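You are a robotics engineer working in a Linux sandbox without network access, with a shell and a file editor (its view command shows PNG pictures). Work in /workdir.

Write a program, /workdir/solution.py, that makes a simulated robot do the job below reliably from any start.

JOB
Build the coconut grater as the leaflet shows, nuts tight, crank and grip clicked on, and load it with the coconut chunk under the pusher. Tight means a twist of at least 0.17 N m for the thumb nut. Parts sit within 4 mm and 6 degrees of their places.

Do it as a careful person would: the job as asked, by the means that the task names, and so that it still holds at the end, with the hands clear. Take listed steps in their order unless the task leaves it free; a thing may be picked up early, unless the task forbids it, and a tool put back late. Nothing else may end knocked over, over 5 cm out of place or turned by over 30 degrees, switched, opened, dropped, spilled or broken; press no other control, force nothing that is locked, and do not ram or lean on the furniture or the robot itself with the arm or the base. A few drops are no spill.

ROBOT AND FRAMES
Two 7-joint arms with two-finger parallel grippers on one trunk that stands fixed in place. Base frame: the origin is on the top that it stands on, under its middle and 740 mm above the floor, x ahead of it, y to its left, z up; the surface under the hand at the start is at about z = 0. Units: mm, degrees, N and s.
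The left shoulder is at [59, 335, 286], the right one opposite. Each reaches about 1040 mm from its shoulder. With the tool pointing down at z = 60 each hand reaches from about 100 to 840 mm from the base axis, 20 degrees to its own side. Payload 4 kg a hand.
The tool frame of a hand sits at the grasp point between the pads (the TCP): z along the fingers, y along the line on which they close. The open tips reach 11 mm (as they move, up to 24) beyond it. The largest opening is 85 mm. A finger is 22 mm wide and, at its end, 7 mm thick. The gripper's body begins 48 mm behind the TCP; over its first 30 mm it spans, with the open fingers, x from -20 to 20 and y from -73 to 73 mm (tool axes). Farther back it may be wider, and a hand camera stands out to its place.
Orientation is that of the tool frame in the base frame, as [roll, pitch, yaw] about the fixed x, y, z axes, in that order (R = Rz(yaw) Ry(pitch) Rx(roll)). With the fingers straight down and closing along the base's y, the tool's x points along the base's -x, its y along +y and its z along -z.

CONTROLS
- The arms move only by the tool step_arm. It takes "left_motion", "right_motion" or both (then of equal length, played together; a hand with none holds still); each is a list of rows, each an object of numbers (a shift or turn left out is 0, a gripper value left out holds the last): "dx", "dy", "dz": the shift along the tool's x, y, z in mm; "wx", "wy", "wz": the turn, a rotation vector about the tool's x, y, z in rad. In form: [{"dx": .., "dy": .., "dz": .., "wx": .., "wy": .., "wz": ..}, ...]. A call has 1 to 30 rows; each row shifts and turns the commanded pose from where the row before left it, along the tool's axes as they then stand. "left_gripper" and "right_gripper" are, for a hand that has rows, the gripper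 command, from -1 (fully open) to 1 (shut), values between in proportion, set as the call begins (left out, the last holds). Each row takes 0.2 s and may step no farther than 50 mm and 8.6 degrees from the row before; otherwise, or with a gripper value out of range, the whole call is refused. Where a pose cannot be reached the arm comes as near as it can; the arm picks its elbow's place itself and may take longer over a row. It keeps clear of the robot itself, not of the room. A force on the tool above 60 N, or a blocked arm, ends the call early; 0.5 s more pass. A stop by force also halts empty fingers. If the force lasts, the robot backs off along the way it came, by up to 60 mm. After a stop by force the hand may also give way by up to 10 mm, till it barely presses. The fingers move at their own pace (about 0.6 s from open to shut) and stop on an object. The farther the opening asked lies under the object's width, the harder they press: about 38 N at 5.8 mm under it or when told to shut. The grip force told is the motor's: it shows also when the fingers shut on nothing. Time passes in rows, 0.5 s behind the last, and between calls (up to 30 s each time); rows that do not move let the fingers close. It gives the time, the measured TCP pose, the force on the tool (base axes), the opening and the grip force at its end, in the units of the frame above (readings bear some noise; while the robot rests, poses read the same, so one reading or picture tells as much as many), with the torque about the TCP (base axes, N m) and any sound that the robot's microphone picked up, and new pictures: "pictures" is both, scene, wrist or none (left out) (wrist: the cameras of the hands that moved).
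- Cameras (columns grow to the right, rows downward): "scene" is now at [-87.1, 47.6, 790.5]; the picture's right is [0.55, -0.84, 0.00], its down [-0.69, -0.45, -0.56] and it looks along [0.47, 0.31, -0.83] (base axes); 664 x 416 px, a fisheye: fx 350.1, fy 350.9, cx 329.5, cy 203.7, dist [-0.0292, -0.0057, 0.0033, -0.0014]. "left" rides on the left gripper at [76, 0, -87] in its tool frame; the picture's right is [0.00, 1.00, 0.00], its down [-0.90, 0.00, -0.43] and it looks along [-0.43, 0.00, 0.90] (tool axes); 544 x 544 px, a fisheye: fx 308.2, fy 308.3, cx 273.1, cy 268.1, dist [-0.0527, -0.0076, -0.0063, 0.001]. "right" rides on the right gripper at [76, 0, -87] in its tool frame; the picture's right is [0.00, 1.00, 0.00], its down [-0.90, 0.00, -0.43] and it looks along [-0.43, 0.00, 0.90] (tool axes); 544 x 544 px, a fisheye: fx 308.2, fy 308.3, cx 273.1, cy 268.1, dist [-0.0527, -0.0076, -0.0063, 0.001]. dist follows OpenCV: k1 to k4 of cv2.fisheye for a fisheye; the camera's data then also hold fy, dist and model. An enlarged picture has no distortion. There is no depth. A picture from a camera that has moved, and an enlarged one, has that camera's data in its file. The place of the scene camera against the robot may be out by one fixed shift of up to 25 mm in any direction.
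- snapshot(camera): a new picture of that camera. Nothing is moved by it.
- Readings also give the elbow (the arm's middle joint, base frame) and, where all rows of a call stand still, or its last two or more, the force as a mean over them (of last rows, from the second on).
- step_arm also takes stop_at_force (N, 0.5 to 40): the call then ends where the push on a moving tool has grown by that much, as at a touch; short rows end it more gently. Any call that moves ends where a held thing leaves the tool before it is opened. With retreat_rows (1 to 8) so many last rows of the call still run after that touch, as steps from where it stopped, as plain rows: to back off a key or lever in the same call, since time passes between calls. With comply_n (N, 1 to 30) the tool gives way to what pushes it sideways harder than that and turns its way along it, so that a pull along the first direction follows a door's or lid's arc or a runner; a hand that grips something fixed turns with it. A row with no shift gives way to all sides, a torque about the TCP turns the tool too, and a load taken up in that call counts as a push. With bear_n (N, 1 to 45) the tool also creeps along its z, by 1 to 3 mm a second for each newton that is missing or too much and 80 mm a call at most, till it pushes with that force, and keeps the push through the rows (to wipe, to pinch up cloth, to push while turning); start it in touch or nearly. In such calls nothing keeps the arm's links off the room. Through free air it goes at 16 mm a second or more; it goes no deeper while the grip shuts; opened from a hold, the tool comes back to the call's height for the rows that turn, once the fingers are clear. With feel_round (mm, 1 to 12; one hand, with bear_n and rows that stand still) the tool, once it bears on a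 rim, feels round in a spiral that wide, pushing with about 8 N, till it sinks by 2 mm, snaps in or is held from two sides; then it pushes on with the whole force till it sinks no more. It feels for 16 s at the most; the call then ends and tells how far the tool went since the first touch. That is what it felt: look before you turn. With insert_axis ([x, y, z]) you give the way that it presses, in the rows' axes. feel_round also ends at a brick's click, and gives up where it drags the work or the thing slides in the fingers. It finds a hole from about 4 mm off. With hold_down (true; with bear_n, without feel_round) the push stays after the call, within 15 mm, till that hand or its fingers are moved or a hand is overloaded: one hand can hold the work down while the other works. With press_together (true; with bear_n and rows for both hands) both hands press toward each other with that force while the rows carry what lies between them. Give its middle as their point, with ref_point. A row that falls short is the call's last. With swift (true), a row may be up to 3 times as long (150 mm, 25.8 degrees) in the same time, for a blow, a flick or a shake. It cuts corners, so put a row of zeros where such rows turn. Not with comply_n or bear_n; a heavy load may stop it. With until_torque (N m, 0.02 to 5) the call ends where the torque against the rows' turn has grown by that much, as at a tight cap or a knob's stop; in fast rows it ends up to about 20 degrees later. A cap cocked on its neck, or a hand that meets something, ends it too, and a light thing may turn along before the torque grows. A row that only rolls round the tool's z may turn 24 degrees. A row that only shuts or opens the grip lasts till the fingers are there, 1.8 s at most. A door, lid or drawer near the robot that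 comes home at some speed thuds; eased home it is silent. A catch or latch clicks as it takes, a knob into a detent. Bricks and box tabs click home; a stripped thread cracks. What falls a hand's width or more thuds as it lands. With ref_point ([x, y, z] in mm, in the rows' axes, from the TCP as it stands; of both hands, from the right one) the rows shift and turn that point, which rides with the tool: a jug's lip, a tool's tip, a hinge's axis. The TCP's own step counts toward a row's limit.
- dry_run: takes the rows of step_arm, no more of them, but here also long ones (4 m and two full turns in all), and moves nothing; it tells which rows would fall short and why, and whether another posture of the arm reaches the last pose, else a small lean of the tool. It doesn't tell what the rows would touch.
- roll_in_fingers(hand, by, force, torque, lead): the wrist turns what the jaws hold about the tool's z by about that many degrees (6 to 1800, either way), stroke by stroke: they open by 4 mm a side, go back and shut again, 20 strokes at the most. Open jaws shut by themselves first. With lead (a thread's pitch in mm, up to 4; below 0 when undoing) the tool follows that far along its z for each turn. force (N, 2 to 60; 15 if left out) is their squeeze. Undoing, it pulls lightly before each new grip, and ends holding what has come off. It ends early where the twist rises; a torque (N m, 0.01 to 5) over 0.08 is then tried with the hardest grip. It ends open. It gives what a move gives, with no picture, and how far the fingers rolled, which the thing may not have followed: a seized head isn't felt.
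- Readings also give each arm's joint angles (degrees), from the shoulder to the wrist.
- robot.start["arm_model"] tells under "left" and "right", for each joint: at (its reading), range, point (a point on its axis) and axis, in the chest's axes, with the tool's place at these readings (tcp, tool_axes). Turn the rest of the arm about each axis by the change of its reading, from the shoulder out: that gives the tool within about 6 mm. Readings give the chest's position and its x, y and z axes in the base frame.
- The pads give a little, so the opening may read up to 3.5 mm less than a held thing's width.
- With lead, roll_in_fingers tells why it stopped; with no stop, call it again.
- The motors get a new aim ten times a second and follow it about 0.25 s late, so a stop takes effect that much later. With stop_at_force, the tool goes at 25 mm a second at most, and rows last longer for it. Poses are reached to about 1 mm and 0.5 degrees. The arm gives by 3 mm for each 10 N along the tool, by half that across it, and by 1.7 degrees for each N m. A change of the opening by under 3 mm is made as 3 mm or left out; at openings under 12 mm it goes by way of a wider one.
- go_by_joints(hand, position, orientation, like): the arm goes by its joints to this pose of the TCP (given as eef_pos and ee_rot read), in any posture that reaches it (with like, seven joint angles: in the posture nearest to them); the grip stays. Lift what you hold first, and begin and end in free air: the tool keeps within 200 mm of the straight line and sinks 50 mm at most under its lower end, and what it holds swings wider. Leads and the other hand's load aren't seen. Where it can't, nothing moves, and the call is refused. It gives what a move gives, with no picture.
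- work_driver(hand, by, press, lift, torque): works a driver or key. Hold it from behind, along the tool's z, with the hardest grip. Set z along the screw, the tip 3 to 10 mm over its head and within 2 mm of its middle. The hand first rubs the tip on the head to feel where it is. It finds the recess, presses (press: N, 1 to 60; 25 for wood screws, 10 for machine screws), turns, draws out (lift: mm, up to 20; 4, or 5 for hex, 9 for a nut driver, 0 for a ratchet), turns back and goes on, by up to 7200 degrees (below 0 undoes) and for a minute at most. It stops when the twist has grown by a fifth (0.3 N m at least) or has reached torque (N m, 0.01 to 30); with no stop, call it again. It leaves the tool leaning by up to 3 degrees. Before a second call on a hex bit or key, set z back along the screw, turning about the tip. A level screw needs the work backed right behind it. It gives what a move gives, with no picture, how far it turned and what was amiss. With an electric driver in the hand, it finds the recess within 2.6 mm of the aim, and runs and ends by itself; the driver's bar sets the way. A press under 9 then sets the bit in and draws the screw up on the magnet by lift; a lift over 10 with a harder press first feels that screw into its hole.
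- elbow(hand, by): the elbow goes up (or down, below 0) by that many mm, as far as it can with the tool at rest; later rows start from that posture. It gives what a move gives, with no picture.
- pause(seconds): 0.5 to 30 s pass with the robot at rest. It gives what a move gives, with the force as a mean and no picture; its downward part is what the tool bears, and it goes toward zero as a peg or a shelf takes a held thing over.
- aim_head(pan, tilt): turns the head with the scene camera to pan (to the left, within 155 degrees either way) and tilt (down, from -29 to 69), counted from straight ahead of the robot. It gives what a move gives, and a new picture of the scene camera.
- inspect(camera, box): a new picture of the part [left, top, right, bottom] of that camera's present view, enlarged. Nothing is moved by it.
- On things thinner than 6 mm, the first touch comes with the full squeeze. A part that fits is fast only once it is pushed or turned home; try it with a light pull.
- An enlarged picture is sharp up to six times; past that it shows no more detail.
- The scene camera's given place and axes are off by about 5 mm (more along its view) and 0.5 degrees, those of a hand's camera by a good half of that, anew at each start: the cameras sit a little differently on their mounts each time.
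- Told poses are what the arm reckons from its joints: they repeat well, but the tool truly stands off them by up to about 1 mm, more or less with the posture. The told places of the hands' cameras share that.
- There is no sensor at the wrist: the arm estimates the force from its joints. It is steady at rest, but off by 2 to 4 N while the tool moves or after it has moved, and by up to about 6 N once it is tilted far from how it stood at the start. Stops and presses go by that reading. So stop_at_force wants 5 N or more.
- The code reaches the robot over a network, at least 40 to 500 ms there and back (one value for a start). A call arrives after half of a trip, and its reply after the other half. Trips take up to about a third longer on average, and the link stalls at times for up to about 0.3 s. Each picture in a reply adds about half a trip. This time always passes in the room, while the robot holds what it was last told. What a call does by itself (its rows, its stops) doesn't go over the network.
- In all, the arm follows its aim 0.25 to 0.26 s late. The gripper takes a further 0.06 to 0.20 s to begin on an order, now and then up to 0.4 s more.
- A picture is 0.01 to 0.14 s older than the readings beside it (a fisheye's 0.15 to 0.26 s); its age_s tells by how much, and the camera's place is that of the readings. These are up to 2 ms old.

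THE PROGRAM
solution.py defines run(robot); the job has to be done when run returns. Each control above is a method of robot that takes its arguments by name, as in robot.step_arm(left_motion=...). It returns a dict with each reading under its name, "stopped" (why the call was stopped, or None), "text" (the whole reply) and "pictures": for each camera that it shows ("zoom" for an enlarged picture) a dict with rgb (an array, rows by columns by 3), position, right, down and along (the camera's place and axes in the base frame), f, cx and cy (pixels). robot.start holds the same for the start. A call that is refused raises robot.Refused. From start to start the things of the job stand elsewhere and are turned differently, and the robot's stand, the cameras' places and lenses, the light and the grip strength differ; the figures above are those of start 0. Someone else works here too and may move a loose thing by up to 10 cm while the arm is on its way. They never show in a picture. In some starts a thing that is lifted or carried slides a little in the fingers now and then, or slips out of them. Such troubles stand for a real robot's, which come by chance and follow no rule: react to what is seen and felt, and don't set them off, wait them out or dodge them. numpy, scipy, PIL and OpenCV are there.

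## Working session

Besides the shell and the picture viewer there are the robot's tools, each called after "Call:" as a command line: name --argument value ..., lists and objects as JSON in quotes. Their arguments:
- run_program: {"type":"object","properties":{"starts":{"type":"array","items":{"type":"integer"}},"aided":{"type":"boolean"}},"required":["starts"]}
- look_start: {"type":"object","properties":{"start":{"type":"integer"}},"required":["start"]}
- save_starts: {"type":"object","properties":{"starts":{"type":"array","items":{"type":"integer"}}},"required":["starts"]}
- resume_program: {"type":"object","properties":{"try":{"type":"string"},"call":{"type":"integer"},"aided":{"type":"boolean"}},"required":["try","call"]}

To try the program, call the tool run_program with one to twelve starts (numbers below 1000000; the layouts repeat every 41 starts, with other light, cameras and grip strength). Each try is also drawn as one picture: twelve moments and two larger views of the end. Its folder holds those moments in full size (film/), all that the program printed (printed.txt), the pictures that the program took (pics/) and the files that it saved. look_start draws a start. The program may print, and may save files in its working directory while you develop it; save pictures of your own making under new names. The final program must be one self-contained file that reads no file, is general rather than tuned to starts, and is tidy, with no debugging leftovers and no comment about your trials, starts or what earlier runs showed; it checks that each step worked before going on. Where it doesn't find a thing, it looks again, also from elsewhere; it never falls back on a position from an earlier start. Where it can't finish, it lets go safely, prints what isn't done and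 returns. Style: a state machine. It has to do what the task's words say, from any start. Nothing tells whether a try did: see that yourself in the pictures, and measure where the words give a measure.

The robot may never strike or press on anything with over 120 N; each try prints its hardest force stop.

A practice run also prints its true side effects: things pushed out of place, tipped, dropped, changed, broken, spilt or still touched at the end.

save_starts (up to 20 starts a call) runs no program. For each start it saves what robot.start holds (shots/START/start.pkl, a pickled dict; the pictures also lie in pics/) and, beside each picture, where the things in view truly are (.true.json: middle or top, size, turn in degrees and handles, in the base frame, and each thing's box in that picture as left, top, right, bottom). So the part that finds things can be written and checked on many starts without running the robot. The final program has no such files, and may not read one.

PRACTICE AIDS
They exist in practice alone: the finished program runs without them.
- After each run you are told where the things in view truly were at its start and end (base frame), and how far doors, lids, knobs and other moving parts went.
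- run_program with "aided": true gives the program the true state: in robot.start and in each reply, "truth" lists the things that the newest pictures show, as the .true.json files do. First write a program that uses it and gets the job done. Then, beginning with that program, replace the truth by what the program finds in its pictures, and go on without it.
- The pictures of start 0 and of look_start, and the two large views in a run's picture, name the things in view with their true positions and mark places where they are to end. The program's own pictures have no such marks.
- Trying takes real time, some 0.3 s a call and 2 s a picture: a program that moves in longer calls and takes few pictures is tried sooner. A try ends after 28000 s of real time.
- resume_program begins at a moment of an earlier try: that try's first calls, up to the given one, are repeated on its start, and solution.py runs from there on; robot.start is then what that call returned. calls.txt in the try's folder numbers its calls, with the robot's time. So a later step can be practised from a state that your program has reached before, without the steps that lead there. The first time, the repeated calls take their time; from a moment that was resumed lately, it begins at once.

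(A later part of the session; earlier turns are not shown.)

```bash
cd /workdir && cat src/k_job.py
```

```text
# ----------------------------------------------------------------------------
# The job, as a state machine.
# ----------------------------------------------------------------------------

class State(Enum):
    START = auto()
    SURVEY = auto()
    SEARCH = auto()
    STUDY = auto()
    MAP = auto()
    CHOOSE = auto()
    APPROACH = auto()
    GRASP = auto()
    SHIFT_BASE = auto()
    LIFT = auto()
    CARRY = auto()
    SET_DOWN = auto()
    STEADY = auto()
    ALIGN = auto()
    INSERT = auto()
    SCREW = auto()
    CLICK = auto()
    RELEASE = auto()
    VERIFY = auto()
    GO_TO_CRANK = auto()
    TURN_CRANK = auto()
    RECOVER = auto()
    FINISH = auto()
    DONE = auto()


class Job:
    MOST_MISHAPS = 30
    NUT_TORQUE = 0.24

    def __init__(self, robot):
        self.scene = Scene()
        self.body = Body(robot, self.scene)
        self.scout = Scout(self.body, self.scene)
        self.link, self.arms = self.body.link, self.body.arms
        self.part = self.plan = self.home = self.free_force = self.base_goal = self.helper = None
        self.plans = []
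        self.mishaps = self.turnings = 0

    def run(self, state=State.START):
        while state is not State.DONE:
            try:
                state = getattr(self, state.name.lower())()
            except Exception as mishap:
                print(f'{state.name.lower()}: {mishap}')
                self.mishaps += 1
                excess = self.mishaps - self.MOST_MISHAPS
                state = State.RECOVER if excess < 4 else State.FINISH if excess < 7 else State.DONE
        left = [part.kind.label for part in self.scene.parts if not part.fitted]
        print('Not done: ' + ', '.join(left) if left else 'The grater is built and loaded.')

    @property
    def arm(self):
        return self.plan.arm

    # ----- What the states share -----

    def sight(self, view, part, guess, spread, laden=False):
        """Looks for a part near a guess, if laden with all that is fitted on it; tells how well it matches."""
        group, kind = (self.scene.group(part), self.scene.appearance(part)) if laden else ([part], part.kind)
        frame = guess if part.fitted and part.host else None
        found, score = locate([self.scene.screened(view, *group)], kind.shape, guess, spread, frame)
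        if score > 0.55 * part.kind.par:
            self.scene.move(part, found)
        return score / part.kind.par

    def sight_seated(self, view, part, slack=0.0):
        """Looks for a fitted part within its play on its seat; the crank may also stand at another angle."""
        spread = (*np.maximum(part.play[:5], slack), 0 if part.kind.turned else max(part.play[5], slack))
        if part.swings and not self.sight_swing(view, part):
            return 0.0
        return self.sight(view, part, part.target @ turn(Z, part.swung if part.swings else 0), spread, True)

    def sight_swing(self, view, crank):
        """Looks for the crank's handle at every angle that it may have; tells whether one of them stands out."""
        shape = self.scene.appearance(crank).shape.about(self.scene.grip.peg_middle, 38)
        view = self.scene.screened(view, *self.scene.group(crank))
        tried = [locate([view], shape, T, (0.8, 0.8, 1.2, 0, 0, 4), T, seeds=1) for T in crank.swing_range()]
        found, score = max(tried, key=lambda entry: entry[1])
        clear = score > max([0.45] + [other + 0.1 for T, other in tried if gap(T, found)[1] > 18])
        if clear:
            self.scene.move(crank, found)
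        return clear

    def sight_peg(self, arm, part):
        """Looks closely at the peg that the part goes onto, and sets the host by it; tells how well it matches."""
        host = part.host
        view = arm.look(apply(host.pose, part.peg_middle + part.peg * np.array([X, -X, Y, -Y, Z, -Z])))
        freedom = ((0.6, 0.6, 1.2, 0, 0, 2), host.pose) if host.swings else ((1.5, 1.5, 0.4, 0, 0, 0), None)
        found, score = locate([self.scene.screened(view, host)], host.kind.shape.about(part.peg_middle, part.peg), host.pose, *freedom)
        if score > 0.5:
            self.scene.move(host, found)
        return score

    def sight_hold(self, view):
        """Finds how the part lies in the fingers; tells whether that is still near enough to the grasp meant.

        A tip that would swing along the line of sight is taken to be where it was gripped, until it misses its hole.
        """
        part, arm = self.part, self.arm
        if not self.holding():
            raise Mishap(f'the {part.kind.label} has left the fingers')
        part.pose = arm.tool @ part.held
        view = self.scene.screened(view, part)
        pinch, shape, tip = arm.tool @ shift(0, 0, tip_reach(arm.width) - 8), part.kind.shape, part.kind.tip
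        end = apply(part.pose, tip[0] if tip else shape.middle)
        blind = bool(tip) and abs(unit(np.cross(pinch[:3, 1], end - pinch[:3, 3])) @ unit(end - view.eye)) > 0.91
        found, score = locate([view], shape, part.pose, (1.5, 0.7, 1, 1, 0.2 if blind else 2, 1), pinch)
        if score < 0.85 * part.kind.par:
            slid, better = locate([view], shape, part.pose, (6, 0.7, 7, 1, 17, 1), pinch, seeds=6)
            found = slid if better > score + 0.08 else found
        if tip:
            tipped, score = locate([view], shape.about(*tip), found, (0.15, 0.7, 0.15, 0.7, 0.2 if blind else 5, 0.7), pinch)
            found = tipped if score > 0.6 else found
        part.pose, part.held = found, inverse(arm.tool) @ found
        arm.load = cover(part.kind.solids, part.held)
        distance, angle = gap(pinch, found @ self.plan.grasp.tool @ inverse(arm.tool) @ pinch)
        return distance < 4.5 and angle < 9 and not (blind and part.misses)

    def holding(self):
        return self.arm.width > max(self.plan.grasp.width - 4, 2) and self.arm.reading('grip_force') > 5

    def let_go(self, lean=np.zeros(3)):
        """Opens the fingers where they are, or leaning by so much on the part, and draws them back."""
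        arm, tool = self.arm, moved(self.arm.tool, lean)
        arm.follow(paced(arm.aim, tool, 4) + [tool])
        arm.set_jaws(self.plan.grasp.opening)
        self.part.held, arm.load, arm.way_out = None, np.zeros((0, 4)), [tool @ LOOK]
        arm.glide(tool @ shift(0, 0, -30), stride=10)
        arm.glide(tool @ LOOK)
        arm.way_out = []

    def let_go_of_chute(self):
        if self.helper:
            arm, grasp, self.helper = self.helper.arm, self.helper.grasp, None
            tool = self.scene.hood.ideal @ grasp.tool
            if gap(arm.tool, tool)[0] < 15:
                arm.follow(paced(arm.aim, tool, 4) + [tool])
            arm.set_jaws(grasp.opening)
            arm.back_out()

    def push_on(self, most):
        """Pushes the part one step harder, giving way to the sides and rocking it so that it cannot jam.

        Tells whether the push is still under the most, and the part's seat has not given way.
        """
        part, arm, way = self.part, self.arm, self.part.inward
        force = arm.force - self.free_force
        push = -force @ way
        if push > most or (arm.tool - self.home)[:3, 3] @ way > 13:
            return False
        sideways = force + push * way
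        sideways *= 0.2 * max(1 - 3 / max(np.linalg.norm(sideways), 1), 0)
        aim = pose(arm.aim[:3, 3] + 2.5 * way + sideways, (self.home @ inverse(arm.tool) @ arm.aim)[:3, :3])
        pivot, sway = part.held @ shift(0, 0, part.travel / 2), np.radians(np.clip(push / 8, 0, 3))
        rocks = [aim @ pivot @ from_twist(sway * np.array([0, 0, 0, c, 0.5 * s, 1.5 * s])) @ inverse(pivot)
                 for c, s, _ in map(level, range(0, 361, 45))]
        return not arm.follow([aim] + (rocks if push > 10 else []) + [aim] * 3)

    def lead_round(self):
        """Leads the crank's handle round to where it hangs, and on by as much as a stiff crank lags behind."""
        arm, crank, offsets = self.arm, self.scene.grip.host, handle_arc(self.scene.grip)
        arc = [moved(arm.aim, offset - offsets[0]) for offset in offsets]
        rows = [T for A, B in zip(arc, arc[1:]) for T in paced(A, B, 4.5)]
        if not arm.follow(rows + rows[-1:], stop_at_force=35) and self.holding():
            onward = unit(offsets[-1] - offsets[-2])
            beyond = moved(arm.aim, onward * np.clip(-arm.force @ onward - 1.5, 0, 10))
            arm.follow(paced(arm.aim, beyond, 3) + [beyond])
            self.scene.move(crank, crank.pose @ turn(Z, -crank.swung))

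    def lose(self, part):
        part.lost, part.trace, self.scout.sightings = True, part.middle, []

    def fail(self, what):
        self.part.failures.append((self.arm.side, self.plan.grasp))
        raise Mishap(f'the {self.part.kind.label} {what}')

    # ----- Finding the parts -----

    def start(self):
        """Parks the arms, finds how their cameras sit, and from them the table's edges."""
        ys = [arm.tool[1, 3] for arm in self.arms]
        self.scene.furnish(np.linspace(min(-425, ys[1] - 90), max(442, ys[0] + 90), 6), np.full(6, 490.0))
        if not self.body.park_both():
            raise Mishap('the arms find no way to their rests')
        for arm in self.arms:
            if arm.width < OPEN - 2:
                arm.set_jaws(OPEN)
            if not (arm.calibrate() or arm.calibrate()):
                print(f'the {arm.side} camera is used as told')
        self.scene.furnish(*table_edges([self.scout.overview(arm) for arm in self.arms]))
        return State.SURVEY

    def survey(self):
        """Looks over the whole table for the parts, and for how high everything else stands."""
        overviews = [self.scout.look_over(target, 470, Z) for target in self.scene.lookouts]
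        if sum(overview is not None for overview in overviews) < 5:
            raise Mishap('the table cannot be looked over')
        self.scene.heights = heights([overview for overview in overviews if overview], self.scene.area)
        self.scout.assign()
        return State.CHOOSE

    def search(self):
        """Looks for a missing part: where it was last, on the plate, then all over the table, from above and aslant."""
        scene, scout = self.scene, self.scout
        part = next(part for part in scene.parts if part.lost)
        slants = [Z, apply(turn(X, 30), Z), apply(turn(X, -30), Z)]
        places, first = scene.lookouts, []
        if part.trace is not None:
            last = np.append(part.trace[:2], 20)
            places = sorted(places, key=lambda place: np.linalg.norm(place - last))
            first = [partial(scout.look_over, last, 420, slant, True) for slant in slants[:2]]
        looks = [partial(scout.look_over, place, 430, slant, part.trace is not None or slant is not Z)
                 for slant in slants for place in places]
        if first and scene.base.known:
            sides = [partial(scout.look_over_plate, scene.base.pose[:3, :3] @ (0.3, side, 1.4)) for side in (-1, 1)]
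            looks = sides + looks if np.linalg.norm(last - scene.base.middle) < 230 else looks + sides
            if part is scene.due and np.linalg.norm((apply(part.target, part.kind.shape.middle) - last)[:2]) < 45:
                first.insert(1, partial(scout.look_at_seat, part))
        for look in first + looks:
            if scout.assign() or not part.lost:
                return State.CHOOSE
            look()
        return State.CHOOSE if scout.assign() else State.FINISH

    def study(self):
        doubtful = [part for part in self.scene.parts if part.doubtful]
        part = min(doubtful, key=lambda p: min(np.linalg.norm(arm.tool[:3, 3] - p.middle) + 200 * arm.resting for arm in self.arms))
        genuine = self.scout.study(part)
        part.doubtful, part.rivals = False, []
        if not genuine:
            self.scene.decoys.append(Sighting(part.kind, part.pose))
            part.lost = True
            self.scene.sort_clutter()
            raise Mishap(f'what was taken for the {part.kind.label} is something else')
        return State.CHOOSE

    def map(self):
        self.scene.due.mapped = True
        self.scout.map_round(self.scene.due)
        return State.CHOOSE

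    # ----- Fetching -----

    def errands(self):
        """The parts that might be fetched next, the most pressing first."""
        scene, due = self.scene, self.scene.due
        if due is scene.parts[1] and not scene.base.checked:
            self.base_goal = better_base(scene, self.arms) if scene.base.moves < 2 else None
            scene.base.checked = True
        if self.base_goal is not None:
            yield from in_the_way(scene, self.base_goal)
            yield scene.base
            self.base_goal = None
        for part in scene.parts:
            if not part.fitted and part is not due and not part.checked and cornered(scene, part, self.arms):
                yield part
        yield due
        yield from blockers(scene, due, self.arms)

    def choose(self):
        if any(part.doubtful for part in self.scene.parts):
            return State.STUDY
        if any(part.lost for part in self.scene.parts):
            return State.SEARCH
        grip = self.scene.grip
        askew, tries = (4, 4) if grip.fitted else (10, 2)
        if grip.host.fitted and abs(grip.host.swung) > askew and self.turnings < tries:
            return State.GO_TO_CRANK
        for part in self.errands() if self.scene.due else ():
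            self.plans = Planner(self.scene, part, self.arms).fetch_plans()
            if self.plans:
                self.part = part
                return State.APPROACH
        return State.MAP if self.scene.due and not self.scene.due.mapped else State.FINISH

    def approach(self):
        for self.plan in self.plans:
            if self.body.reach(self.arm, self.plan.first):
                return State.GRASP
            self.part.failures.append((self.arm.side, self.plan.grasp))
        raise Mishap(f'there is no way to the {self.part.kind.label}')

    def grasp(self):
        """Closes in on the part in two steps, looking before each, and grips it."""
        part, arm, grasp = self.part, self.arm, self.plan.grasp
        arm.set_jaws(grasp.opening)
        arm.way_out = [arm.tool]
        for slack, least in ((4, 0.66), (1.2, 0.55)):
            if self.sight(arm.look(part.corners()), part, part.pose, on_table(part.kind, part.pose, slack, 1.3 * slack)) < least:
                self.lose(part)
                self.fail('is not where it was')
            tool = part.pose @ self.plan.turned @ grasp.tool
            if slack > 2:
                arm.glide(tool @ shift(0, 0, -45))
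        if arm.feel(tool, 10) and gap(arm.tool, tool)[0] > 2:
            self.lose(part)
            self.fail('or something beside it met the fingers')
        arm.set_jaws(grasp.width - 3 if part.kind.delicate else 0)
        if not self.holding():
            arm.follow([arm.aim] * 2)
        if not self.holding() or arm.width > grasp.width + 4:
            self.lose(part)
            self.fail('is not between the fingers')
        if part is self.scene.base:
            return State.SHIFT_BASE
        arm.way_out = [moved(arm.aim, (self.plan.path[2] - self.plan.path[1])[:3, 3])]
        part.pose = part.pose @ self.plan.turned
        part.held = inverse(arm.tool) @ part.pose
        arm.load = cover(part.kind.solids, part.held)
        return State.LIFT

    def shift_base(self):
        """Slides the base a little, to where there is room for the crank."""
        base, arm = self.part, self.arm
        goal = self.base_goal @ inverse(base.pose) @ arm.aim
        arm.follow(paced(arm.aim, moved(arm.aim, 3 * Z), 2) + paced(moved(arm.aim, 3 * Z), moved(goal, 3 * Z), 4) + [goal] * 2)
        self.scene.move(base, self.base_goal)
        self.base_goal, base.doubtful = None, True
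        base.moves += 1
        self.let_go()
        self.sight(arm.look(base.corners()), base, base.pose, (14, 14, 0, 0, 0, 8))
        for part in self.scene.parts:
            part.checked = False
        return State.CHOOSE

    def lift(self):
        top = self.arm.way_out[0]
        self.arm.glide(between(self.arm.aim, top, [0.2])[0], stride=8)
        self.arm.glide(top)
        self.arm.way_out = []
        return State.CARRY

    def carry(self):
        """Takes the part over its seat, or over a free spot if it has to be gripped anew."""
        part, arm, grasp = self.part, self.arm, self.plan.grasp
        firm = self.sight_hold(arm.look(part.corners(arm.tool @ part.held)))
        fitting = grasp.fitting and firm and part.misses < 4 and self.scene.base.known and self.mishaps < self.MOST_MISHAPS
        for plan in Planner(self.scene, part, self.arms).carry_plans(arm, replace(grasp, tool=inverse(part.held), fitting=fitting)):
            if self.body.reach(arm, plan.first):
                self.plan = replace(plan, grasp=grasp)
                return State.SET_DOWN if plan.spot is not None else State.STEADY if plan.helper else State.ALIGN
        part.misses += 2
        self.fail('cannot be carried on')

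    def set_down(self):
        part, arm = self.part, self.arm
        before = part.held
        self.sight_hold(arm.look(part.corners(arm.tool @ part.held)))
        if gap(before, part.held)[1] > 8:
            return State.CARRY
        spot = self.plan.spot @ self.plan.turned
        tool = spot @ inverse(part.held)
        arm.way_out = [arm.tool]
        arm.glide(moved(tool, 25 * Z))
        arm.feel(moved(tool, -2 * Z), 7, 3.5)
        part.pose, part.checked, part.misses = spot, False, 0
        part.moves += 1
        self.let_go()
        if self.sight(arm.look(part.corners()), part, spot, on_table(part.kind, spot, 6, 10)) < 0.66:
            self.lose(part)
        return State.CHOOSE if self.mishaps < self.MOST_MISHAPS and part.moves < 10 else State.FINISH

    # ----- Fitting -----

    def steady(self):
        """The other hand grips the chute, which squares the grater's head, and bears down on it."""
        plan, base = self.plan.helper, self.scene.base
        arm = plan.arm
        if not self.body.travel(arm, plan.first):
            self.fail('leaves the other hand no way to the chute')
        arm.set_jaws(plan.grasp.opening)
        self.sight_base(arm)
        tool = self.scene.hood.ideal @ plan.grasp.tool
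        self.helper, arm.way_out = plan, [arm.tool]
        arm.glide(tool @ shift(0, 0, -45))
        if arm.feel(tool, 10) and gap(arm.tool, tool)[0] > 4:
            raise Mishap('the fingers met the chute')
        arm.set_jaws(0)
        if abs(arm.width - plan.grasp.width) > 4:
            raise Mishap('the chute is not between the fingers')
        arm.follow([moved(tool, -depth * Z) for depth in (2, 4, 6, 8, 8)])
        return State.TURN_CRANK if self.part.fitted else State.ALIGN

    def sight_base(self, arm):
        """Checks that the grater stands where it did, and follows it if it has slid; tells how well it matches."""
        base = self.scene.base
        view = arm.look(base.corners())
        merit = self.sight(view, base, base.pose, base.play)
        if merit < 0.55 and self.sight(view, base, base.pose, (12, 12, 0, 0, 0, 6), True) > 0.55:
            merit = self.sight(view, base, base.pose, base.play)
        return merit

    def align(self):
        """Finds how the part lies in the fingers and, from there or from close by, where its seat is."""
        part, arm, host, other = self.part, self.arm, self.part.host, self.body.other(self.arm)
        held, target, hover = part.held, part.target, arm.aim
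        if not self.sight_hold(arm.look(part.corners(arm.tool @ held))) or gap(held, part.held)[1] > 5:
            self.let_go_of_chute()
            return State.CARRY
        merits = [1.0 if self.helper else self.sight_base(arm)]
        if part.peg:
            arm.way_out = [hover]
            arm.glide(peek(arm, part, self.scene.around() + self.scene.built() + arm_solids(other, other.joints)))
            part.pose = arm.tool @ part.held
        view = arm.look(np.concatenate([host.extent(), part.corners(part.target)]))
        merits += [self.sight_seated(view, p) for p in host.lineage[1:]]
        merits.append(self.sight(view, host, host.pose, (0.7, 0.7, 0.3, 0.3, 0.3, 0 if host.kind.turned else 0.7)))
        if part.peg:
            self.sight_peg(arm, part)
            arm.glide(hover)
        if max(merits) < 0.55:
            self.lose(self.scene.base)
            raise Mishap('the grater is not where it was')
        if gap(target, part.target)[0] > 15:
            raise Mishap(f'the {host.kind.label} has moved')
        return State.INSERT

    def insert(self):
        """Feels the part into its seat; after two misses it aims a little aside, first along the line of sight."""
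        part, arm, way, base = self.part, self.arm, self.part.inward, self.scene.base
        across = unit(np.cross(way, part.target[:3, 3] - (arm.tool @ arm.camera)[:3, 3]))
        along = np.cross(across, way)
        aside = 1.4 * np.array([0 * way, 0 * way, along, -along, across, -across])[part.tries % 6]
        turned = self.plan.turned @ turn(Z, STROKE if part.fastening == 'screws' else 0)

        def path():
            self.home = moved(part.target @ turned @ inverse(part.held), aside)
            return fit_path(part, self.home)[:3]

        hover, before, end = path()
        arm.way_out = [hover]
        arm.glide(before)
        arm.way_out = [before, hover]
        if part.host is base:
            stood, part.pose = base.pose, arm.tool @ part.held
            if self.sight_base(arm) < 0.45 or gap(stood, base.pose)[0] > 8:
                raise Mishap('the base has moved')
            _, before, end = path()
        self.link.heard, self.free_force = '', arm.force
        near, beyond = moved(end, -3 * way), moved(end, (0 if part.fastening == 'drops' else 4) * way)
        rows = paced(arm.aim, before, 3) + paced(before, near, 2.5 if part.fastening == 'screws' else 3.5) + paced(near, beyond, 1.2)
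        arm.follow(rows, stop_at_force=8)
        short = (end - arm.tool)[:3, 3] @ way
        if not self.holding() or short > {'screws': 8, 'clicks': 6}.get(part.fastening, 5):
            part.misses, part.tries = part.misses + 1, part.tries + 1
            self.fail(f'stopped {short:.0f} mm short of its seat')
        if part.fastening == 'rests' and short > 0:
            arm.follow(paced(arm.aim, moved(arm.aim, (short + 0.5) * way), 1.5))
        return {'screws': State.SCREW, 'clicks': State.CLICK}.get(part.fastening, State.RELEASE)

    def screw(self):
        """Runs the nut down in light strokes that slip when it is snug, then tightens it to a measured twist."""
        part, arm, opening = self.part, self.arm, self.plan.grasp.width + 8
        height = (self.home - arm.tool)[:3, 3] @ part.inward
        square = moved(part.target @ self.plan.turned @ self.plan.grasp.tool, -part.inward * (height - 1.5))

        def at(*shares):
            return [square @ turn(Z, STROKE * share) for share in shares]

        arm.follow(paced(arm.aim, *at(-1), 2) + at(-1, -2 / 3, -1 / 3, 0, 1 / 3, 2 / 3, 1))
        for strokes in (43, 8, 8, 16):
            for _ in range(strokes):
                arm.follow(between(arm.aim, *at(-1), (0, 1 / 3, 2 / 3, 1)), opening)
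                arm.follow(at(-1, -1 / 3, 1 / 3, 1), self.plan.grasp.width - 2.5)
            arm.follow(at(1, 1 / 3, -1 / 3, -1, -1), opening)
            reply = self.link.call('roll_in_fingers', hand=arm.side, by=1.7 * STROKE, torque=self.NUT_TORQUE, lead=1)
            arm.aim = arm.tool
            tight = 'rose to the torque' in reply['text']
            if tight:
                break
        arm.glide(*at(0))
        if not tight:
            self.let_go()
            part.pose = moved(part.target, -part.inward * height)
            self.fail('does not get tight')
        return State.RELEASE

    def click(self):
        """Pushes harder step by step until the part snaps on; the grip then leads the crank to where it hangs."""
        part, arm = self.part, self.arm
        for _ in range(22):
            if 'snap' in self.link.heard or not self.push_on(46):
                break
        arm.follow(paced(arm.aim, self.home, 4) + [self.home] * 2)
        if 'snap' not in self.link.heard and not arm.feel(moved(self.home, -9 * part.inward), 8, 2):
            part.misses += 2
            self.fail('does not click on')
        if part.host.swings and 1.5 < abs(part.host.swung) < 15:
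            self.lead_round()
        return State.RELEASE

    def release(self):
        part = self.part
        part.pose = part.target @ (self.plan.turned if part.swings else np.eye(4))
        self.let_go(part.inward * (2 if part.fastening == 'slides' else 0))
        part.fitted = True
        self.let_go_of_chute()
        return State.VERIFY

    def seated(self, view):
        """Tells whether the picture shows the part on its seat."""
        part = self.part
        for p in part.host.lineage[1:]:
            self.sight_seated(view, p)
        return self.sight_seated(view, part, 1.5) > 0.6 and gap(part.pose, part.target)[0] < part.slack

    def verify(self):
        """Looks whether the part is on its seat: from where the hand is, then from above, then aslant."""
        part, arm = self.part, self.arm
        rise = 8 if part.fastening == 'drops' else 1.5
        for slant in (None, Z, *(part.host.pose[:3, :3] @ unit((1, side, rise)) for side in (1, -1))):
            arm = arm if slant is None else self.body.see(part.middle, 290, [slant])
            if arm and self.seated(arm.look(np.concatenate([part.extent(), part.host.extent()]))):
                return State.CHOOSE
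        part.fitted = False
        self.lose(part)
        self.fail('is not on its seat')

    def go_to_crank(self):
        self.part = self.scene.grip.host
        self.turnings += 1
        for self.plan in Planner(self.scene, self.part, self.arms).swing_plans():
            if self.body.reach(self.arm, self.plan.first):
                return State.STEADY
        return State.CHOOSE

    def turn_crank(self):
        """Takes the crank by its handle and leads it round till it hangs."""
        grip, crank, arm, grasp = self.scene.grip, self.part, self.arm, self.plan.grasp
        swung = crank.swung
        arm.set_jaws(grasp.opening)
        if self.seated(arm.look(np.concatenate([crank.extent(), crank.host.extent()]))) and abs(crank.swung - swung) < 10:
            tool = pose(grip.target[:3, 3], grip.ideal[:3, :3]) @ self.plan.turned @ grasp.tool
            arm.way_out = [arm.tool]
            arm.glide(tool @ shift(0, 0, -40))
            arm.feel(tool, 10)
            arm.set_jaws(grasp.width - 4)
            if self.holding():
                self.lead_round()
            self.let_go()
            self.seated(arm.look(np.concatenate([crank.extent(), crank.host.extent()])))
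        self.let_go_of_chute()
        return State.CHOOSE

    # ----- Mishaps, and the end -----

    def recover(self):
        """Gets the hands clear, and goes on with what is still held or else with a fresh look."""
        part = self.part
        for arm in self.arms:
            arm.aim = arm.tool
        if self.scene.heights is None:
            return State.START if self.mishaps < 3 else State.FINISH
        if part and part.held is not None and not self.holding():
            part.pose = moved(self.arm.tool @ part.held, -(self.arm.tool[2, 3] - 20) * Z)
            part.held, self.arm.load = None, np.zeros((0, 4))
            self.lose(part)
        if self.plan:
            if part.held is None:
                self.arm.set_jaws(self.plan.grasp.opening)
            if not self.arm.back_out() and part.held is not None:
                self.part.pose = self.arm.tool @ part.held
                self.let_go()
            self.let_go_of_chute()
        if part and part.held is not None:
            return State.CARRY
        return State.CHOOSE if self.mishaps < self.MOST_MISHAPS else State.FINISH

    def finish(self):
        """Lowers what is still held till it touches down, lets go of everything and parks the arms."""
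        self.let_go_of_chute()
        if self.part and self.part.held is not None:
            self.arm.feel(moved(self.arm.tool, -self.arm.tool[2, 3] * Z), 7)
            self.let_go()
        self.body.park_both()
        return State.DONE


def run(robot):
    Job(robot).run()
```

```bash
cd /workdir && cat src/h_scene.py && cat src/c_parts.py
```

```text
# ----------------------------------------------------------------------------
# What is known about the table: the furniture, the parts and their places.
# ----------------------------------------------------------------------------

STAND = Solids().add(np.eye(4), [
    rod(52, 0, 25), rod(30, 0, 400), rod(30, 400, 800), box((-20, -30, 0), (70, 30, 110)),
    *(rod(61, 0, 340, 60, y) for y in (330, -330))])


@dataclass(eq=False)
class Part:
    """A part, with its seat on its host and the way (in the host's frame) and length of its travel there.

    play: how far it may sit off its seat, along and about its own axes, and slack: how far at the most.
    turns: the turns about its seat in which it may be brought, if not just those in which it looks the same.
    peg: if it goes onto a peg of its host, the radius of a ball that holds this peg.
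    trace: where it was when it last went missing.
    """
    kind: Kind
    host: 'Part' = None
    seat: np.ndarray = None
    travel: float = 0.0
    way: np.ndarray = field(default_factory=lambda: -Z)
    fastening: str = 'rests'
    turns: list = None
    swings: bool = False
    peg: float = 0.0
    play: tuple = (1.2, 1.2, 1.0, 1.2, 1.2, 2.0)
    slack: float = 3.5

    pose: np.ndarray = None
    held: np.ndarray = None
    trace: np.ndarray = None
    lost: bool = True
    propped: bool = False
    mapped: bool = False
    doubtful: bool = False
    checked: bool = False
    fitted: bool = False
    moves: int = 0
    misses: int = 0
    tries: int = 0
    failures: list = field(default_factory=list)
    rivals: list = field(default_factory=list)

    @property
    def known(self):
        return not self.lost and (self.host is None or not self.fitted or self.host.known)

    @property
    def target(self):
        return self.host.pose @ self.seat

    @property
    def ideal(self):
        return self.pose if self.host is None else self.host.ideal @ self.seat

    @property
    def inward(self):
        return self.host.pose[:3, :3] @ self.way

    @property
    def peg_middle(self):
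        """In the host's frame."""
        return self.seat[:3, 3] - self.way * self.travel / 2

    @property
    def swung(self):
        """By how many degrees the part stands turned about its seat."""
        return heading((inverse(self.ideal) @ self.pose)[:3, 0])

    @property
    def upset(self):
        """Whether the part lies otherwise than usual."""
        turns = np.array(self.kind.symmetries)
        return all(((rest @ turns)[:, 2, :3] @ self.pose[2, :3]).max() < 0.9 for rest in self.kind.rests[:self.kind.usual])

    @property
    def lineage(self):
        """The parts that carry this one, from the base up, and itself."""
        return [self] if self.host is None else self.host.lineage + [self]

    @property
    def middle(self):
        return apply(self.pose, self.kind.shape.middle)

    def corners(self, T=None):
        return apply(self.pose if T is None else T, self.kind.shape.corners)

    def swing_range(self):
        """The poses to which the part may have swung since it was last seen."""
        if not self.swings:
            return [self.pose]
        angles = np.sign(self.swung or 1) * np.arange(max(abs(self.swung), 24), -36, -12)
        return [self.target @ turn(Z, angle) for angle in angles]

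    def extent(self):
        return np.concatenate([self.corners(T) for T in self.swing_range()])


def leaflet():
    """The parts in the order of the leaflet's steps."""
    kinds = make_kinds()
    base = Part(kinds['base'], fitted=True, play=(2, 2, 0.5, 0, 0, 1))
    bowl = Part(kinds['bowl'], base, shift(-33, 0, 16), 5)
    post = Part(kinds['post'], base, shift(40, 0, 16), 30, play=(0.6, 0.6, 0.4, 0.6, 0.6, 1.2))
    pin = Part(kinds['pin'], base, shift(40, -23.5, 32) @ turn(X, 90), 49, Y, 'slides', play=(0.8, 0.8, 1.5, 1, 1, 6))
    cradle = Part(kinds['cradle'], post, shift(0, 0, 85), 16, peg=22, play=(1.2, 1.2, 0.6, 1.5, 1.5, 3.5))
    drum = Part(kinds['drum'], cradle, shift(-34, 0, 49.3) @ turn(Y, 90), 25, play=(0.6, 0.6, 1.5, 0.8, 0.8, 0))
    hood = Part(kinds['hood'], cradle, shift(0, 0, 49.5), 25, play=(0.8, 0.8, 0.6, 0.7, 0.7, 1))
    nuts = [Part(kinds['nut'], cradle, shift(0, y, 57.5), 12.5, fastening='screws', turns=about_z(2), peg=10)
            for y in (-56, 56)]
    crank = Part(kinds['crank'], drum, shift(0, 0, 78.5), 14, fastening='clicks', swings=True, peg=22,
                 turns=[turn(Z, angle) for angle in range(-120, 121, 30)], play=(0.7, 0.7, 1, 1, 1, 1.5))
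    grip = Part(kinds['grip'], crank, shift(69, 0, 9.2), 22.5, fastening='clicks', peg=22)
    chunk = Part(kinds['chunk'], hood, shift(0, 0, 24.5), 54, fastening='drops', play=(3.5, 3.5, 1.2, 5, 5, 6), slack=10)
    pusher = Part(kinds['pusher'], hood, shift(0, 0, 48.2), 30, fastening='drops', play=(1.2, 1.2, 1.5, 2, 2, 3), slack=5)
    return [base, bowl, post, pin, cradle, drum, hood, *nuts, crank, grip, chunk, pusher]


class Scene:
    def __init__(self):
        self.parts = leaflet()
        self.furniture = Solids()
        self.clutter = Solids().add(np.eye(4), [box((0, -900, 0), (700, 900, 170))])
        self.area = self.heights = None
        self.lookouts, self.decoys = [], []

    @property
    def base(self):
        return self.parts[0]

    @property
    def hood(self):
        return self.parts[-1].host

    @property
    def grip(self):
        return self.parts[-3]

    @property
    def due(self):
        return next((part for part in self.parts if not part.fitted), None)

    def furnish(self, ys, fronts):
        """Sets up the walls beside the table, the leaflets that lean at its back, the stand, and a bar to winding round it."""
        left, right = ys[-1] + 8, ys[0] + 5
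        self.furniture = Solids().add(np.eye(4), [
            box((-900, left, -100), (1100, left + 200, 1600)), box((-900, right - 200, -100), (1100, right, 1600)),
            box((fronts.max() + 190, -900, -100), (1200, 900, 1600)), box((-900, -30, 0), (0, 30, 900))]) + STAND
        for span in np.array_split(np.arange(len(ys)), min(len(ys), 6)):
            self.furniture.add(shift(fronts[span].min() + 3) @ turn(Y, 26.6),
                               [box((0, ys[span[0]] - 15, -20), (120, ys[span[-1]] + 15, 300))])
        x, y = GRID[..., 0], GRID[..., 1]
        self.area = (y > right + 20) & (y < left - 16) & (x < np.interp(y, ys, fronts) - 8) & (x > -20)
        depths = 30 + (np.median(fronts) - 30) * np.array([0.25, 0.75])
        self.lookouts = [np.array([x, y, 20]) for k, y in enumerate(np.linspace(left - 155, right + 150, 4))
                         for x in np.roll(depths, k)]

    def sort_clutter(self, focus=None):
        """Takes the parts that lie where they were surveyed off the map of heights; the rest of it is clutter.

        The clutter round a focus is boxed in tightly.
        """
        cells = GRID[::3, ::3]
        probes = cells.reshape(-1, 1, 3) + np.array([8, 30, 55])[:, None] * Z
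        near = self.solids(lambda part: part.known and part.trace is None).clearance(probes, np.zeros(3)) < 22
        self.heights[near.reshape(self.heights.shape)] = 0
        labels = cv2.connectedComponents((self.heights > 0).astype(np.uint8))[1]
        tight = np.isin(labels, [] if focus is None else labels[np.linalg.norm(cells - focus, axis=2) < 130])
        self.clutter = Solids().add(np.eye(4), boxes_round(self.heights * ~tight) + tiles_round(self.heights * tight))
        for decoy in self.decoys:
            self.clutter.add(decoy.pose, decoy.kind.solids)

    def solids(self, chosen):
        solids = Solids()
        for part in self.parts:
            if part.pose is not None and part.held is None and chosen(part):
                solids.add(part.pose, part.kind.solids)
        return solids

    def around(self, but=None):
        """All that stands round the grater."""
        return self.furniture + self.clutter + self.solids(lambda p: not p.fitted and p is not but)

    def built(self, but=None):
        return self.solids(lambda p: p.fitted and but not in p.lineage)

    def workspace(self):
        """The room that the grater will take, with that for sliding in the pin, the crank and its grip."""
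        return Solids().add(self.base.pose, [box((-95, -60, 0), (95, 60, 60)), box((-5, -150, 0), (85, 70, 280)),
                                             box((85, -45, 0), (230, 45, 280))])

    def group(self, part):
        """The part and all that is fitted on it."""
        return [p for p in self.parts if p is part or (p.fitted and part in p.lineage)]

    def appearance(self, part):
        """The part's kind, in the shape that it has with all that is fitted on it."""
        group = self.group(part)
        if len(group) == 1:
            return part.kind
        pieces = [piece.placed(inverse(part.pose) @ p.pose) for p in group for piece in p.kind.shape.pieces]
        return replace(part.kind, shape=Shape(pieces))

    def move(self, part, T):
        if part.pose is not None:
            for p in self.group(part)[1:]:
                p.pose = T @ inverse(part.pose) @ p.pose
        part.pose = T

    def ahead(self, part):
        """A copy of the scene as it will be when that part is due."""
        scene = copy.copy(self)
        scene.parts = [copy.copy(p) for p in self.parts]
        for k, p in enumerate(scene.parts[1:], 1):
            p.host = scene.parts[self.parts.index(p.host)]
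            if k < self.parts.index(part) and not p.fitted:
                p.pose, p.fitted, p.held = p.target, True, None
        return scene

    def screened(self, view, *shown, about=None):
        """The view, knowing that parts near the ones shown, or about a point, may hide them."""
        about = shown[0].middle if about is None else about
        near = [p for p in self.parts if p.known and p not in shown and np.linalg.norm(p.middle - about) < 260]
        twin = copy.copy(view)
        twin.screens = np.concatenate([view.screens] + [apply(p.pose, p.kind.shape.triangles) for p in near])
        return twin


# ----------------------------------------------------------------------------
# The gripper and the parts of the kit, each in a frame of its own.
# ----------------------------------------------------------------------------

OPEN = 85.0


def tip_reach(width):
    """How far beyond the TCP the finger tips are at this opening."""
    return 24.2 - 57.15 * (1 - math.sqrt(1 - ((width / 2 - 6.35) / 57.15) ** 2))


def pads(width, layers=(0.4, 7.1)):
    """The pads, in slabs between these distances from the opening."""
    tip = tip_reach(width)
    side = [(11, tip - 37.6)] + [(6 + 5 * math.cos(a), tip - 5 + 5 * math.sin(a)) for a in np.linspace(0, np.pi / 2, 6)]
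    side += [(-x, z) for x, z in side[::-1]]
    faces = [sign * (width / 2 + np.array(pair)) for sign in (1, -1) for pair in zip(layers, layers[1:])]
    return [loft([[(0, inner, tip - 15)] * len(side), [(x, inner, z) for x, z in side],
                  [(x, outer, z) for x, z in side], [(0, outer, tip - 15)] * len(side)]) for inner, outer in faces]


def linkage(width):
    """Triangles round all of the gripper but its pads: what it hides from its own camera."""
    tip, face = tip_reach(width), width / 2
    pieces = [block((-11.5, -42, -100), (11.5, 42, -48))]
    for sign in (1, -1):
        sections = [(8, face + 7, face + 14, tip - 6), (9, face + 7, face + 14, tip - 37),
                    (15, face - 1, face + 31, tip - 39), (20, 5, 72, -78)]
        rings = [[(x, sign * a, z), (-x, sign * a, z), (-x, sign * b, z), (x, sign * b, z)] for x, a, b, z in sections]
        pieces.append(loft([[np.mean(rings[0], 0)] * 4, *rings, [np.mean(rings[-1], 0)] * 4]))
    return np.concatenate([p.vertices[p.faces] for p in pieces])


def hand_spheres(width):
    """Spheres (x, y, z, radius) in the tool frame that cover the hand, with a little room to spare."""
    tip, face = tip_reach(width), width / 2
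    balls = []
    for s in (1, -1):
        balls += [(x, s * (face + 3.5), tip - back, 3.6) for x in (-7.2, 0, 7.2) for back in (3.8, 12, 22, 33)]
        balls += [(0, s * (face + 7), tip - back, 7.5) for back in (13, 22, 32)]
        knuckle, elbow = np.array([face + 21, tip - 46]), np.array([58 + face * 0.1, -72 - face * 0.35])
        for x in (-6, 6):
            balls.append((x, s * (face + 7), tip - 44, 9))
            balls += [(x, s * y, z, 10.5) for y, z in np.linspace(knuckle, elbow, 4)]
        balls += [(0, s * 22, -68, 22), (0, s * 24, -90, 25), (64, s * 24, -158, 28)]
    balls += [(0, 0, -68, 22), (0, 0, -120, 42), (0, 0, -155, 46), (-38, 0, -105, 26),
              (88, 0, -104, 25), (55, 0, -116, 16), (64, 0, -158, 28)]
    return np.array(balls)


@dataclass
class Grasp:
    """The tool's pose in a part's frame. A grasp that is not for fitting only serves to set the part down."""
    tool: np.ndarray
    width: float
    opening: float
    cost: float
    fitting: bool = True


def grasps(point, fingers, closing, width, depth, tilts=(0,), spare=14.0, cost=0.0, best_tilt=0.0, side_cost=0.0, fitting=True):
    """Grasps that put a point of the part between the pads, depth mm from their tips.

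    The tool is tilted about the closing line, and its camera is on either side, on one of them at an extra cost.
    """
    found = []
    for tilt in tilts:
        z = turn(closing, tilt)[:3, :3] @ fingers
        tip = np.add(point, z * (depth - 6 * abs(math.sin(math.radians(tilt)))))
        for side in (1, -1):
            tool = tool_pose(tip - z * tip_reach(width), z, side * np.cross(closing, z))
            price = cost + (abs(tilt - best_tilt) / 25) ** 1.5 + (side_cost if side > 0 else 0)
            found.append(Grasp(tool, width, min(width + spare, OPEN), price, fitting))
    return found


def all_round(point, closing, width, depth=7.0, step=22.5, cost=0.0):
    """Grasps for setting a part down, from every side round a closing line."""
    first = unit(np.cross(closing, X if abs(closing[0]) < 0.5 else Y))
    return [grasp for angle in np.arange(0, 360, step) for grasp in
            grasps(point, turn(closing, angle)[:3, :3] @ first, closing, width, depth, cost=cost + 1, fitting=False)]


def shaft_grasps():
    """The drum's shaft, held aslant with a corner of the pads next to the collar."""
    found = []
    for tilt, cost in ((45, 0), (35, 0.6), (55, 0.3), (65, 1.0), (25, 2.0), (75, 2.5), (90, 3.0)):
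        z = turn(Y, tilt)[:3, :3] @ -Z
        x = np.cross(Y, z)
        corner = np.array([0, 0, 75.3]) - 6 * x * np.sign(-x[2])
        for side in (1, -1):
            found.append(Grasp(tool_pose(corner + z * (5 - tip_reach(12)), z, side * x), 12, 32, cost))
    return found


def about_z(count):
    return [turn(Z, 360 * k / count) for k in range(count)]


def half_circle(radius, z, side):
    t = np.linspace(0, np.pi, 17)
    return np.stack([radius * np.cos(t), z + side * radius * np.sin(t)], 1)


def housing(z, side):
    """The half pipe of the cradle or the hood, with its notched end wall."""
    notch = ([(7, z + side * 6.5 * k / 4) for k in range(4)] + [(7 - 14 * k / 8, z + side * 6.5) for k in range(9)]
             + [(-7, z + side * 6.5 * k / 4) for k in (3, 2, 1, 0)])
    rings = [[(-28, *inner), (22, *inner), (22, *edge), (28, *edge), (28, *outer), (-28, *outer)]
             for inner, edge, outer in zip(half_circle(25.7, z, side), notch, half_circle(32, z, side))]
    return loft([[(25, 29, z)] * 6, *rings, [(25, -29, z)] * 6])


def tube(inner, outer, bottom, top, sides):
    return lathe([(inner, bottom), (outer, bottom), (outer, top), (inner, top), (inner, bottom)], sides)


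def box(low, high):
    return np.add(high, low) / 2, np.subtract(high, low) / 2, 0.0


def rod(radius, bottom, top, x=0.0, y=0.0):
    return np.array([x, y, (bottom + top) / 2]), np.array([radius, radius, (top - bottom) / 2]), radius


def resting(shape, down):
    """The pose, centred on the origin, in which a shape lies on the table with about that side down."""
    planes = ConvexHull(shape.corners).equations
    plane = planes[(planes[:, :3] @ unit(down)).argmax()]
    T = shift(0, 0, -plane[3]) @ swing(plane[:3], -Z)
    return moved(T, -apply(T, shape.middle) * (1, 1, 0))


@dataclass(eq=False)
class Kind:
    """A kind of part: its looks, its solids, how it may be held and how it lies on the table.

    paints: (colour, from which z on). downs: the sides that it can lie on, the usual ones first.
    par: the share of its edges that a good picture shows. twin: a turn that looks the same
    from above, and the directions from which it does not. tip: a ball round a slender end that leads the way.
    """
    label: str
    paints: list
    par: float
    shape: Shape
    solids: list
    symmetries: list
    grasps: list
    downs: list
    usual: int = 1
    turned: bool = False
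    twin: tuple = None
    tip: tuple = None
    delicate: bool = False

    def __post_init__(self):
        self.rests = [resting(self.shape, down) for down in self.downs]


def make_kinds():
    both = (1, -1)
    leans = (0, 15, -15, 30, -30, 45, -45)
    ends = [(s, 0, 0.9) for s in both]
    return {
        'base': Kind(
            'base', [('green', 0)], 0.7,
            Shape([replace(block((-95, -60, 0), (95, 60, 16), 3.8), lines=[]), tube(14.6, 21.5, 16, 46, 4).placed(shift(40)),
                   tube(29.1, 31.8, 16, 20, 32).placed(shift(-33)),
                   *(mark((40, s * 21.5, 32), s * Y, 3.5) for s in both)]),
            [box((-95, -60, 0), (95, 60, 16)), box((18.5, -21.5, 16), (61.5, 21.5, 46)), rod(32, 16, 20, -33)],
            about_z(1), grasps((40, 0, 46), -Z, X, 43, 26, (0, 15, -15)), [-Z]),
        'bowl': Kind(
            'catch bowl', [('white', 0)], 0.6,
            Shape([lathe([(0, 0), (26.4, 0), (26.4, 5), (33, 10), (39, 20), (43.1, 42.7), (40, 42.7),
                          (36, 20.5), (30.5, 11.5), (22.4, 4.8), (0, 4.8)], 40)]),
            [rod(27, 0, 8), rod(39, 8, 22), rod(43.3, 22, 42.5)], about_z(12),
            grasps((39.6, 0, 34.5), turn(Y, 10)[:3, :3] @ -Z, turn(Y, 10)[:3, :3] @ X, 4, 8, leans[:5], spare=18)
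            + grasps((0, 0, 0), Z, X, 53, 4.5, spare=16, fitting=False) + grasps((0, 0, 0), Z, X, 53, 9.2, (45,), 16, fitting=False),
            [-Z, Z], turned=True),
        'post': Kind(
            'post', [('steel', 0)], 0.85,
            Shape([lathe([(0, 0), (12.5, 0), (13.95, 2), (13.95, 85), (9, 85), (9, 99), (7, 101), (0, 101)], 4),
                   *(mark((0, s * 13.95, 16), s * Y, 4) for s in both)]),
            [box((-14, -14, 0), (14, 14, 85)), box((-9, -9, 85), (9, 9, 101))], about_z(2),
            [g for closing in (X, Y) for g in grasps((0, 0, 74), -Z, closing, 28, 10, leans + (60, -60))
             + all_round((0, 0, 50), closing, 28, step=45)],
            [-Z, X, Y], twin=(turn(Z, 90), [(a, b, 1.3) for a in both for b in both])),
        'pin': Kind(
            'lock pin', [('steel', -51), ('brass', 0)], 0.75,
            Shape([block((-8.85, -8.85, 0), (8.85, 8.85, 20)), lathe([(0, 0), (2.75, 0), (2.75, -47.6), (1.3, -51.3), (0, -51.3)], 20)]),
            [box((-9, -9, 0), (9, 9, 20)), rod(3, -51, 0)], about_z(4),
            grasps((0, 0, 13.5), -Y, X, 18, 7, (0, 15, 30, 45), best_tilt=20, side_cost=8)
            + all_round((0, 0, 10), X, 18, 5.5),
            [-Y, Z], tip=((0, 0, -47), 10)),
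        'cradle': Kind(
            'drum cradle', [('green', 0)], 0.75,
            Shape([housing(49.5, -1), block((-16.6, -16.6, 0), (16.6, 16.6, 21)),
                   *(block((-12.1, min(29 * s, 66.1 * s), 42.3), (12.1, max(29 * s, 66.1 * s), 49.3), 0.8) for s in both),
                   *(lathe([(0, 49.3), (3, 49.3), (3, 68.8), (2, 69.8), (0, 69.8)], 16).placed(shift(0, s * 56)) for s in both)]),
            [box((-28, -32, 18), (28, 32, 49.5)), box((-17, -17, 0), (17, 17, 18)), box((-12, -66, 42), (12, 66, 49.5)),
             *(rod(3, 49, 70, 0, s * 56) for s in both)], about_z(1),
            grasps((0, 0, 49.5), -Z, X, 56, 34.5, spare=16) + grasps((0, 0, 49.5), -Z, X, 56, 36, (15, -15, 28, -28), spare=16)
            + all_round((0, 0, 26), X, 56, 9, 45) + all_round((0, 0, 9), Y, 33, 6, 45)
            + [g for s in both for g in all_round((0, 42 * s, 46), X, 24, 5, 45, 1)]
            + [g for s in both for angle in (45, 90, 135)
               for g in grasps((0, 56 * s, 60), -Z, level(angle), 6, 7, (0, 30, -30, 45, -45), cost=4, fitting=False)],
            [-Z, *(np.multiply(down, (s, s, 1)) for down in (X, (0, 0.65, -0.76), (0.6, 0, 0.8), (0.84, 0, -0.55)) for s in both)],
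            twin=(turn(Z, 180), [(s, 0, 1.5) for s in both])),
        'drum': Kind(
            'grater drum', [('steel', 0)], 0.85,
            Shape([lathe([(0, 0), (25.1, 0), (25.1, 53.1), (6, 53.1), (6, 65.3), (10.6, 65.3), (10.6, 68.8), (6, 68.8),
                          (6, 90.2), (4.3, 92.5), (0, 92.5)])]),
            [rod(25, 0, 53), rod(10.6, 65, 69), rod(6, 53, 92.5)], about_z(24),
            shaft_grasps() + all_round((0, 0, 36), X, 50, step=45), [-Z, X], turned=True),
        'hood': Kind(
            'feed hood', [('green', 0)], 0.72,
            Shape([housing(0, 1), tube(17.2, 20.7, 24, 77.8, 4),
                   *(block((-12.1, min(29 * s, 66.1 * s), 0.2), (12.1, max(29 * s, 66.1 * s), 7.8), 0.8) for s in both),
                   *(mark((0, s * 56, 7.8), Z, 3.7) for s in both)]),
            [box((-28, -32, 0), (28, 32, 18)), box((-28, -26, 18), (28, 26, 32)), box((-21, -21, 32), (21, 21, 78)),
             box((-12, -66, 0), (12, 66, 8))], about_z(1),
            [g for closing in (X, Y) for g in grasps((0, 0, 62), -Z, closing, 41.5, 12, leans)
             + all_round((0, 0, 52), closing, 41.5, step=45)] + all_round((0, 0, 22), X, 56, 9, 45),
            [-Z, X, -X, Z, (0, 0.84, 0.54), (0, -0.84, 0.54)], twin=(turn(Z, 180), ends)),
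        'nut': Kind(
            'thumb nut', [('brass', 0)], 0.88,
            Shape([lathe([(3.3, 0), (8, 0), (8, 12.8), (12.4, 12.8), (12.4, 23.7), (4.3, 23.7), (3.3, 22.7), (3.3, 0)])]),
            [rod(8, 0, 12.6), rod(12.4, 12.6, 24)], about_z(12),
            grasps((0, 0, 18), -Z, X, 24, 8)[:1] + all_round((0, 0, 18), X, 24, 5)[::2] + all_round((0, 0, 12), Z, 24, 3, 360, 2)
            + grasps((0, 0, 2.8), Z, X, 16, 9.2, (45,), 18, fitting=False),
            [-Z, Z, X, (0.95, 0, -0.32)], turned=True),
        'crank': Kind(
            'crank', [('steel', 0)], 0.68,
            Shape([lathe([(0, 12), (6.2, 12), (6.2, 1.3), (7.8, 0), (11.95, 0), (11.95, 17.3), (11.5, 17.7), (0, 17.7)]),
                   seam(12, 14.4), block((9, -7.5, 0), (78, 7.5, 9), 1.1),
                   lathe([(0, 9), (3.5, 9), (3.5, 29.4), (2.5, 31.4), (0, 31.4)], 20).placed(shift(69))]),
            [rod(12, 0, 17.7), box((9, -7.5, 0), (78, 7.5, 9)), rod(3.5, 9, 31.5, 69)], about_z(1),
            [g for up in both for g in grasps((0, 0, 21), -up * Y, up * X, 24, 10, (0, 15, 30), best_tilt=15, side_cost=1.5)]
            + all_round((30, 0, 4.5), Z, 9, 5) + all_round((30, 0, 4.5), Y, 15, 3, 45),
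            [(0.06, -1, 0), (0.06, 1, 0), -Z, (-0.2, 0, 1)], usual=2),
        'grip': Kind(
            'crank grip', [('wood', 0)], 0.8,
            Shape([lathe([(0, 20), (4.3, 20), (4.3, 1.5), (5.9, 0), (10.1, 0), (10.6, 0.5), (10.6, 25.7), (12.1, 36.2),
                          (9.5, 43.8), (8.3, 45.1), (0, 45.1)]), seam(10.65, 25.7)]),
            [rod(11, 0, 28), rod(12, 28, 45)], about_z(24),
            grasps((0, 0, 14.5), -Y, X, 21, 8.5, (15, 30, 45), best_tilt=30, side_cost=1.5) + all_round((0, 0, 16), X, 21, 6)
            + all_round((0, 0, 22.5), Z, 45, 4, 360, 2),
            [(0, -1, -0.04), -Z, Z], turned=True),
        'chunk': Kind(
            'coconut chunk', [('white', 0), ('brown', 20.7)], 0.88,
            Shape([block((-11.9, -11.9, 0), (11.9, 11.9, 20.8), 2), block((-11.9, -11.9, 20.8), (11.9, 11.9, 23.6), 1.2)]),
            [box((-12, -12, 0), (12, 12, 24))], about_z(4),
            grasps((0, 0, 23.6), -Z, X, 24, 6.5, leans)[::2] + all_round((0, 0, 12), X, 24, 5)[::2]
            + all_round((0, 0, 12), Z, 24, 5, 360, 1),
            [-Z, X, Z], delicate=True),
        'pusher': Kind(
            'pusher', [('wood', 0)], 0.82,
            Shape([block((-16, -16, 0), (16, 16, 39.8)),
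                   lathe([(0, 39.8), (8, 39.8), (8, 51), (14, 54), (14, 64), (8, 69), (0, 69)])]),
            [box((-16, -16, 0), (16, 16, 40)), rod(14, 40, 69)], about_z(4),
            grasps((0, 0, 40), -Z, X, 32, 7.5, leans)[::2] + all_round((0, 0, 24), X, 32)[::2]
            + all_round((0, 0, 34.5), Z, 69, 5, 360, 2),
            [-Z, X, Z]),
    }
```

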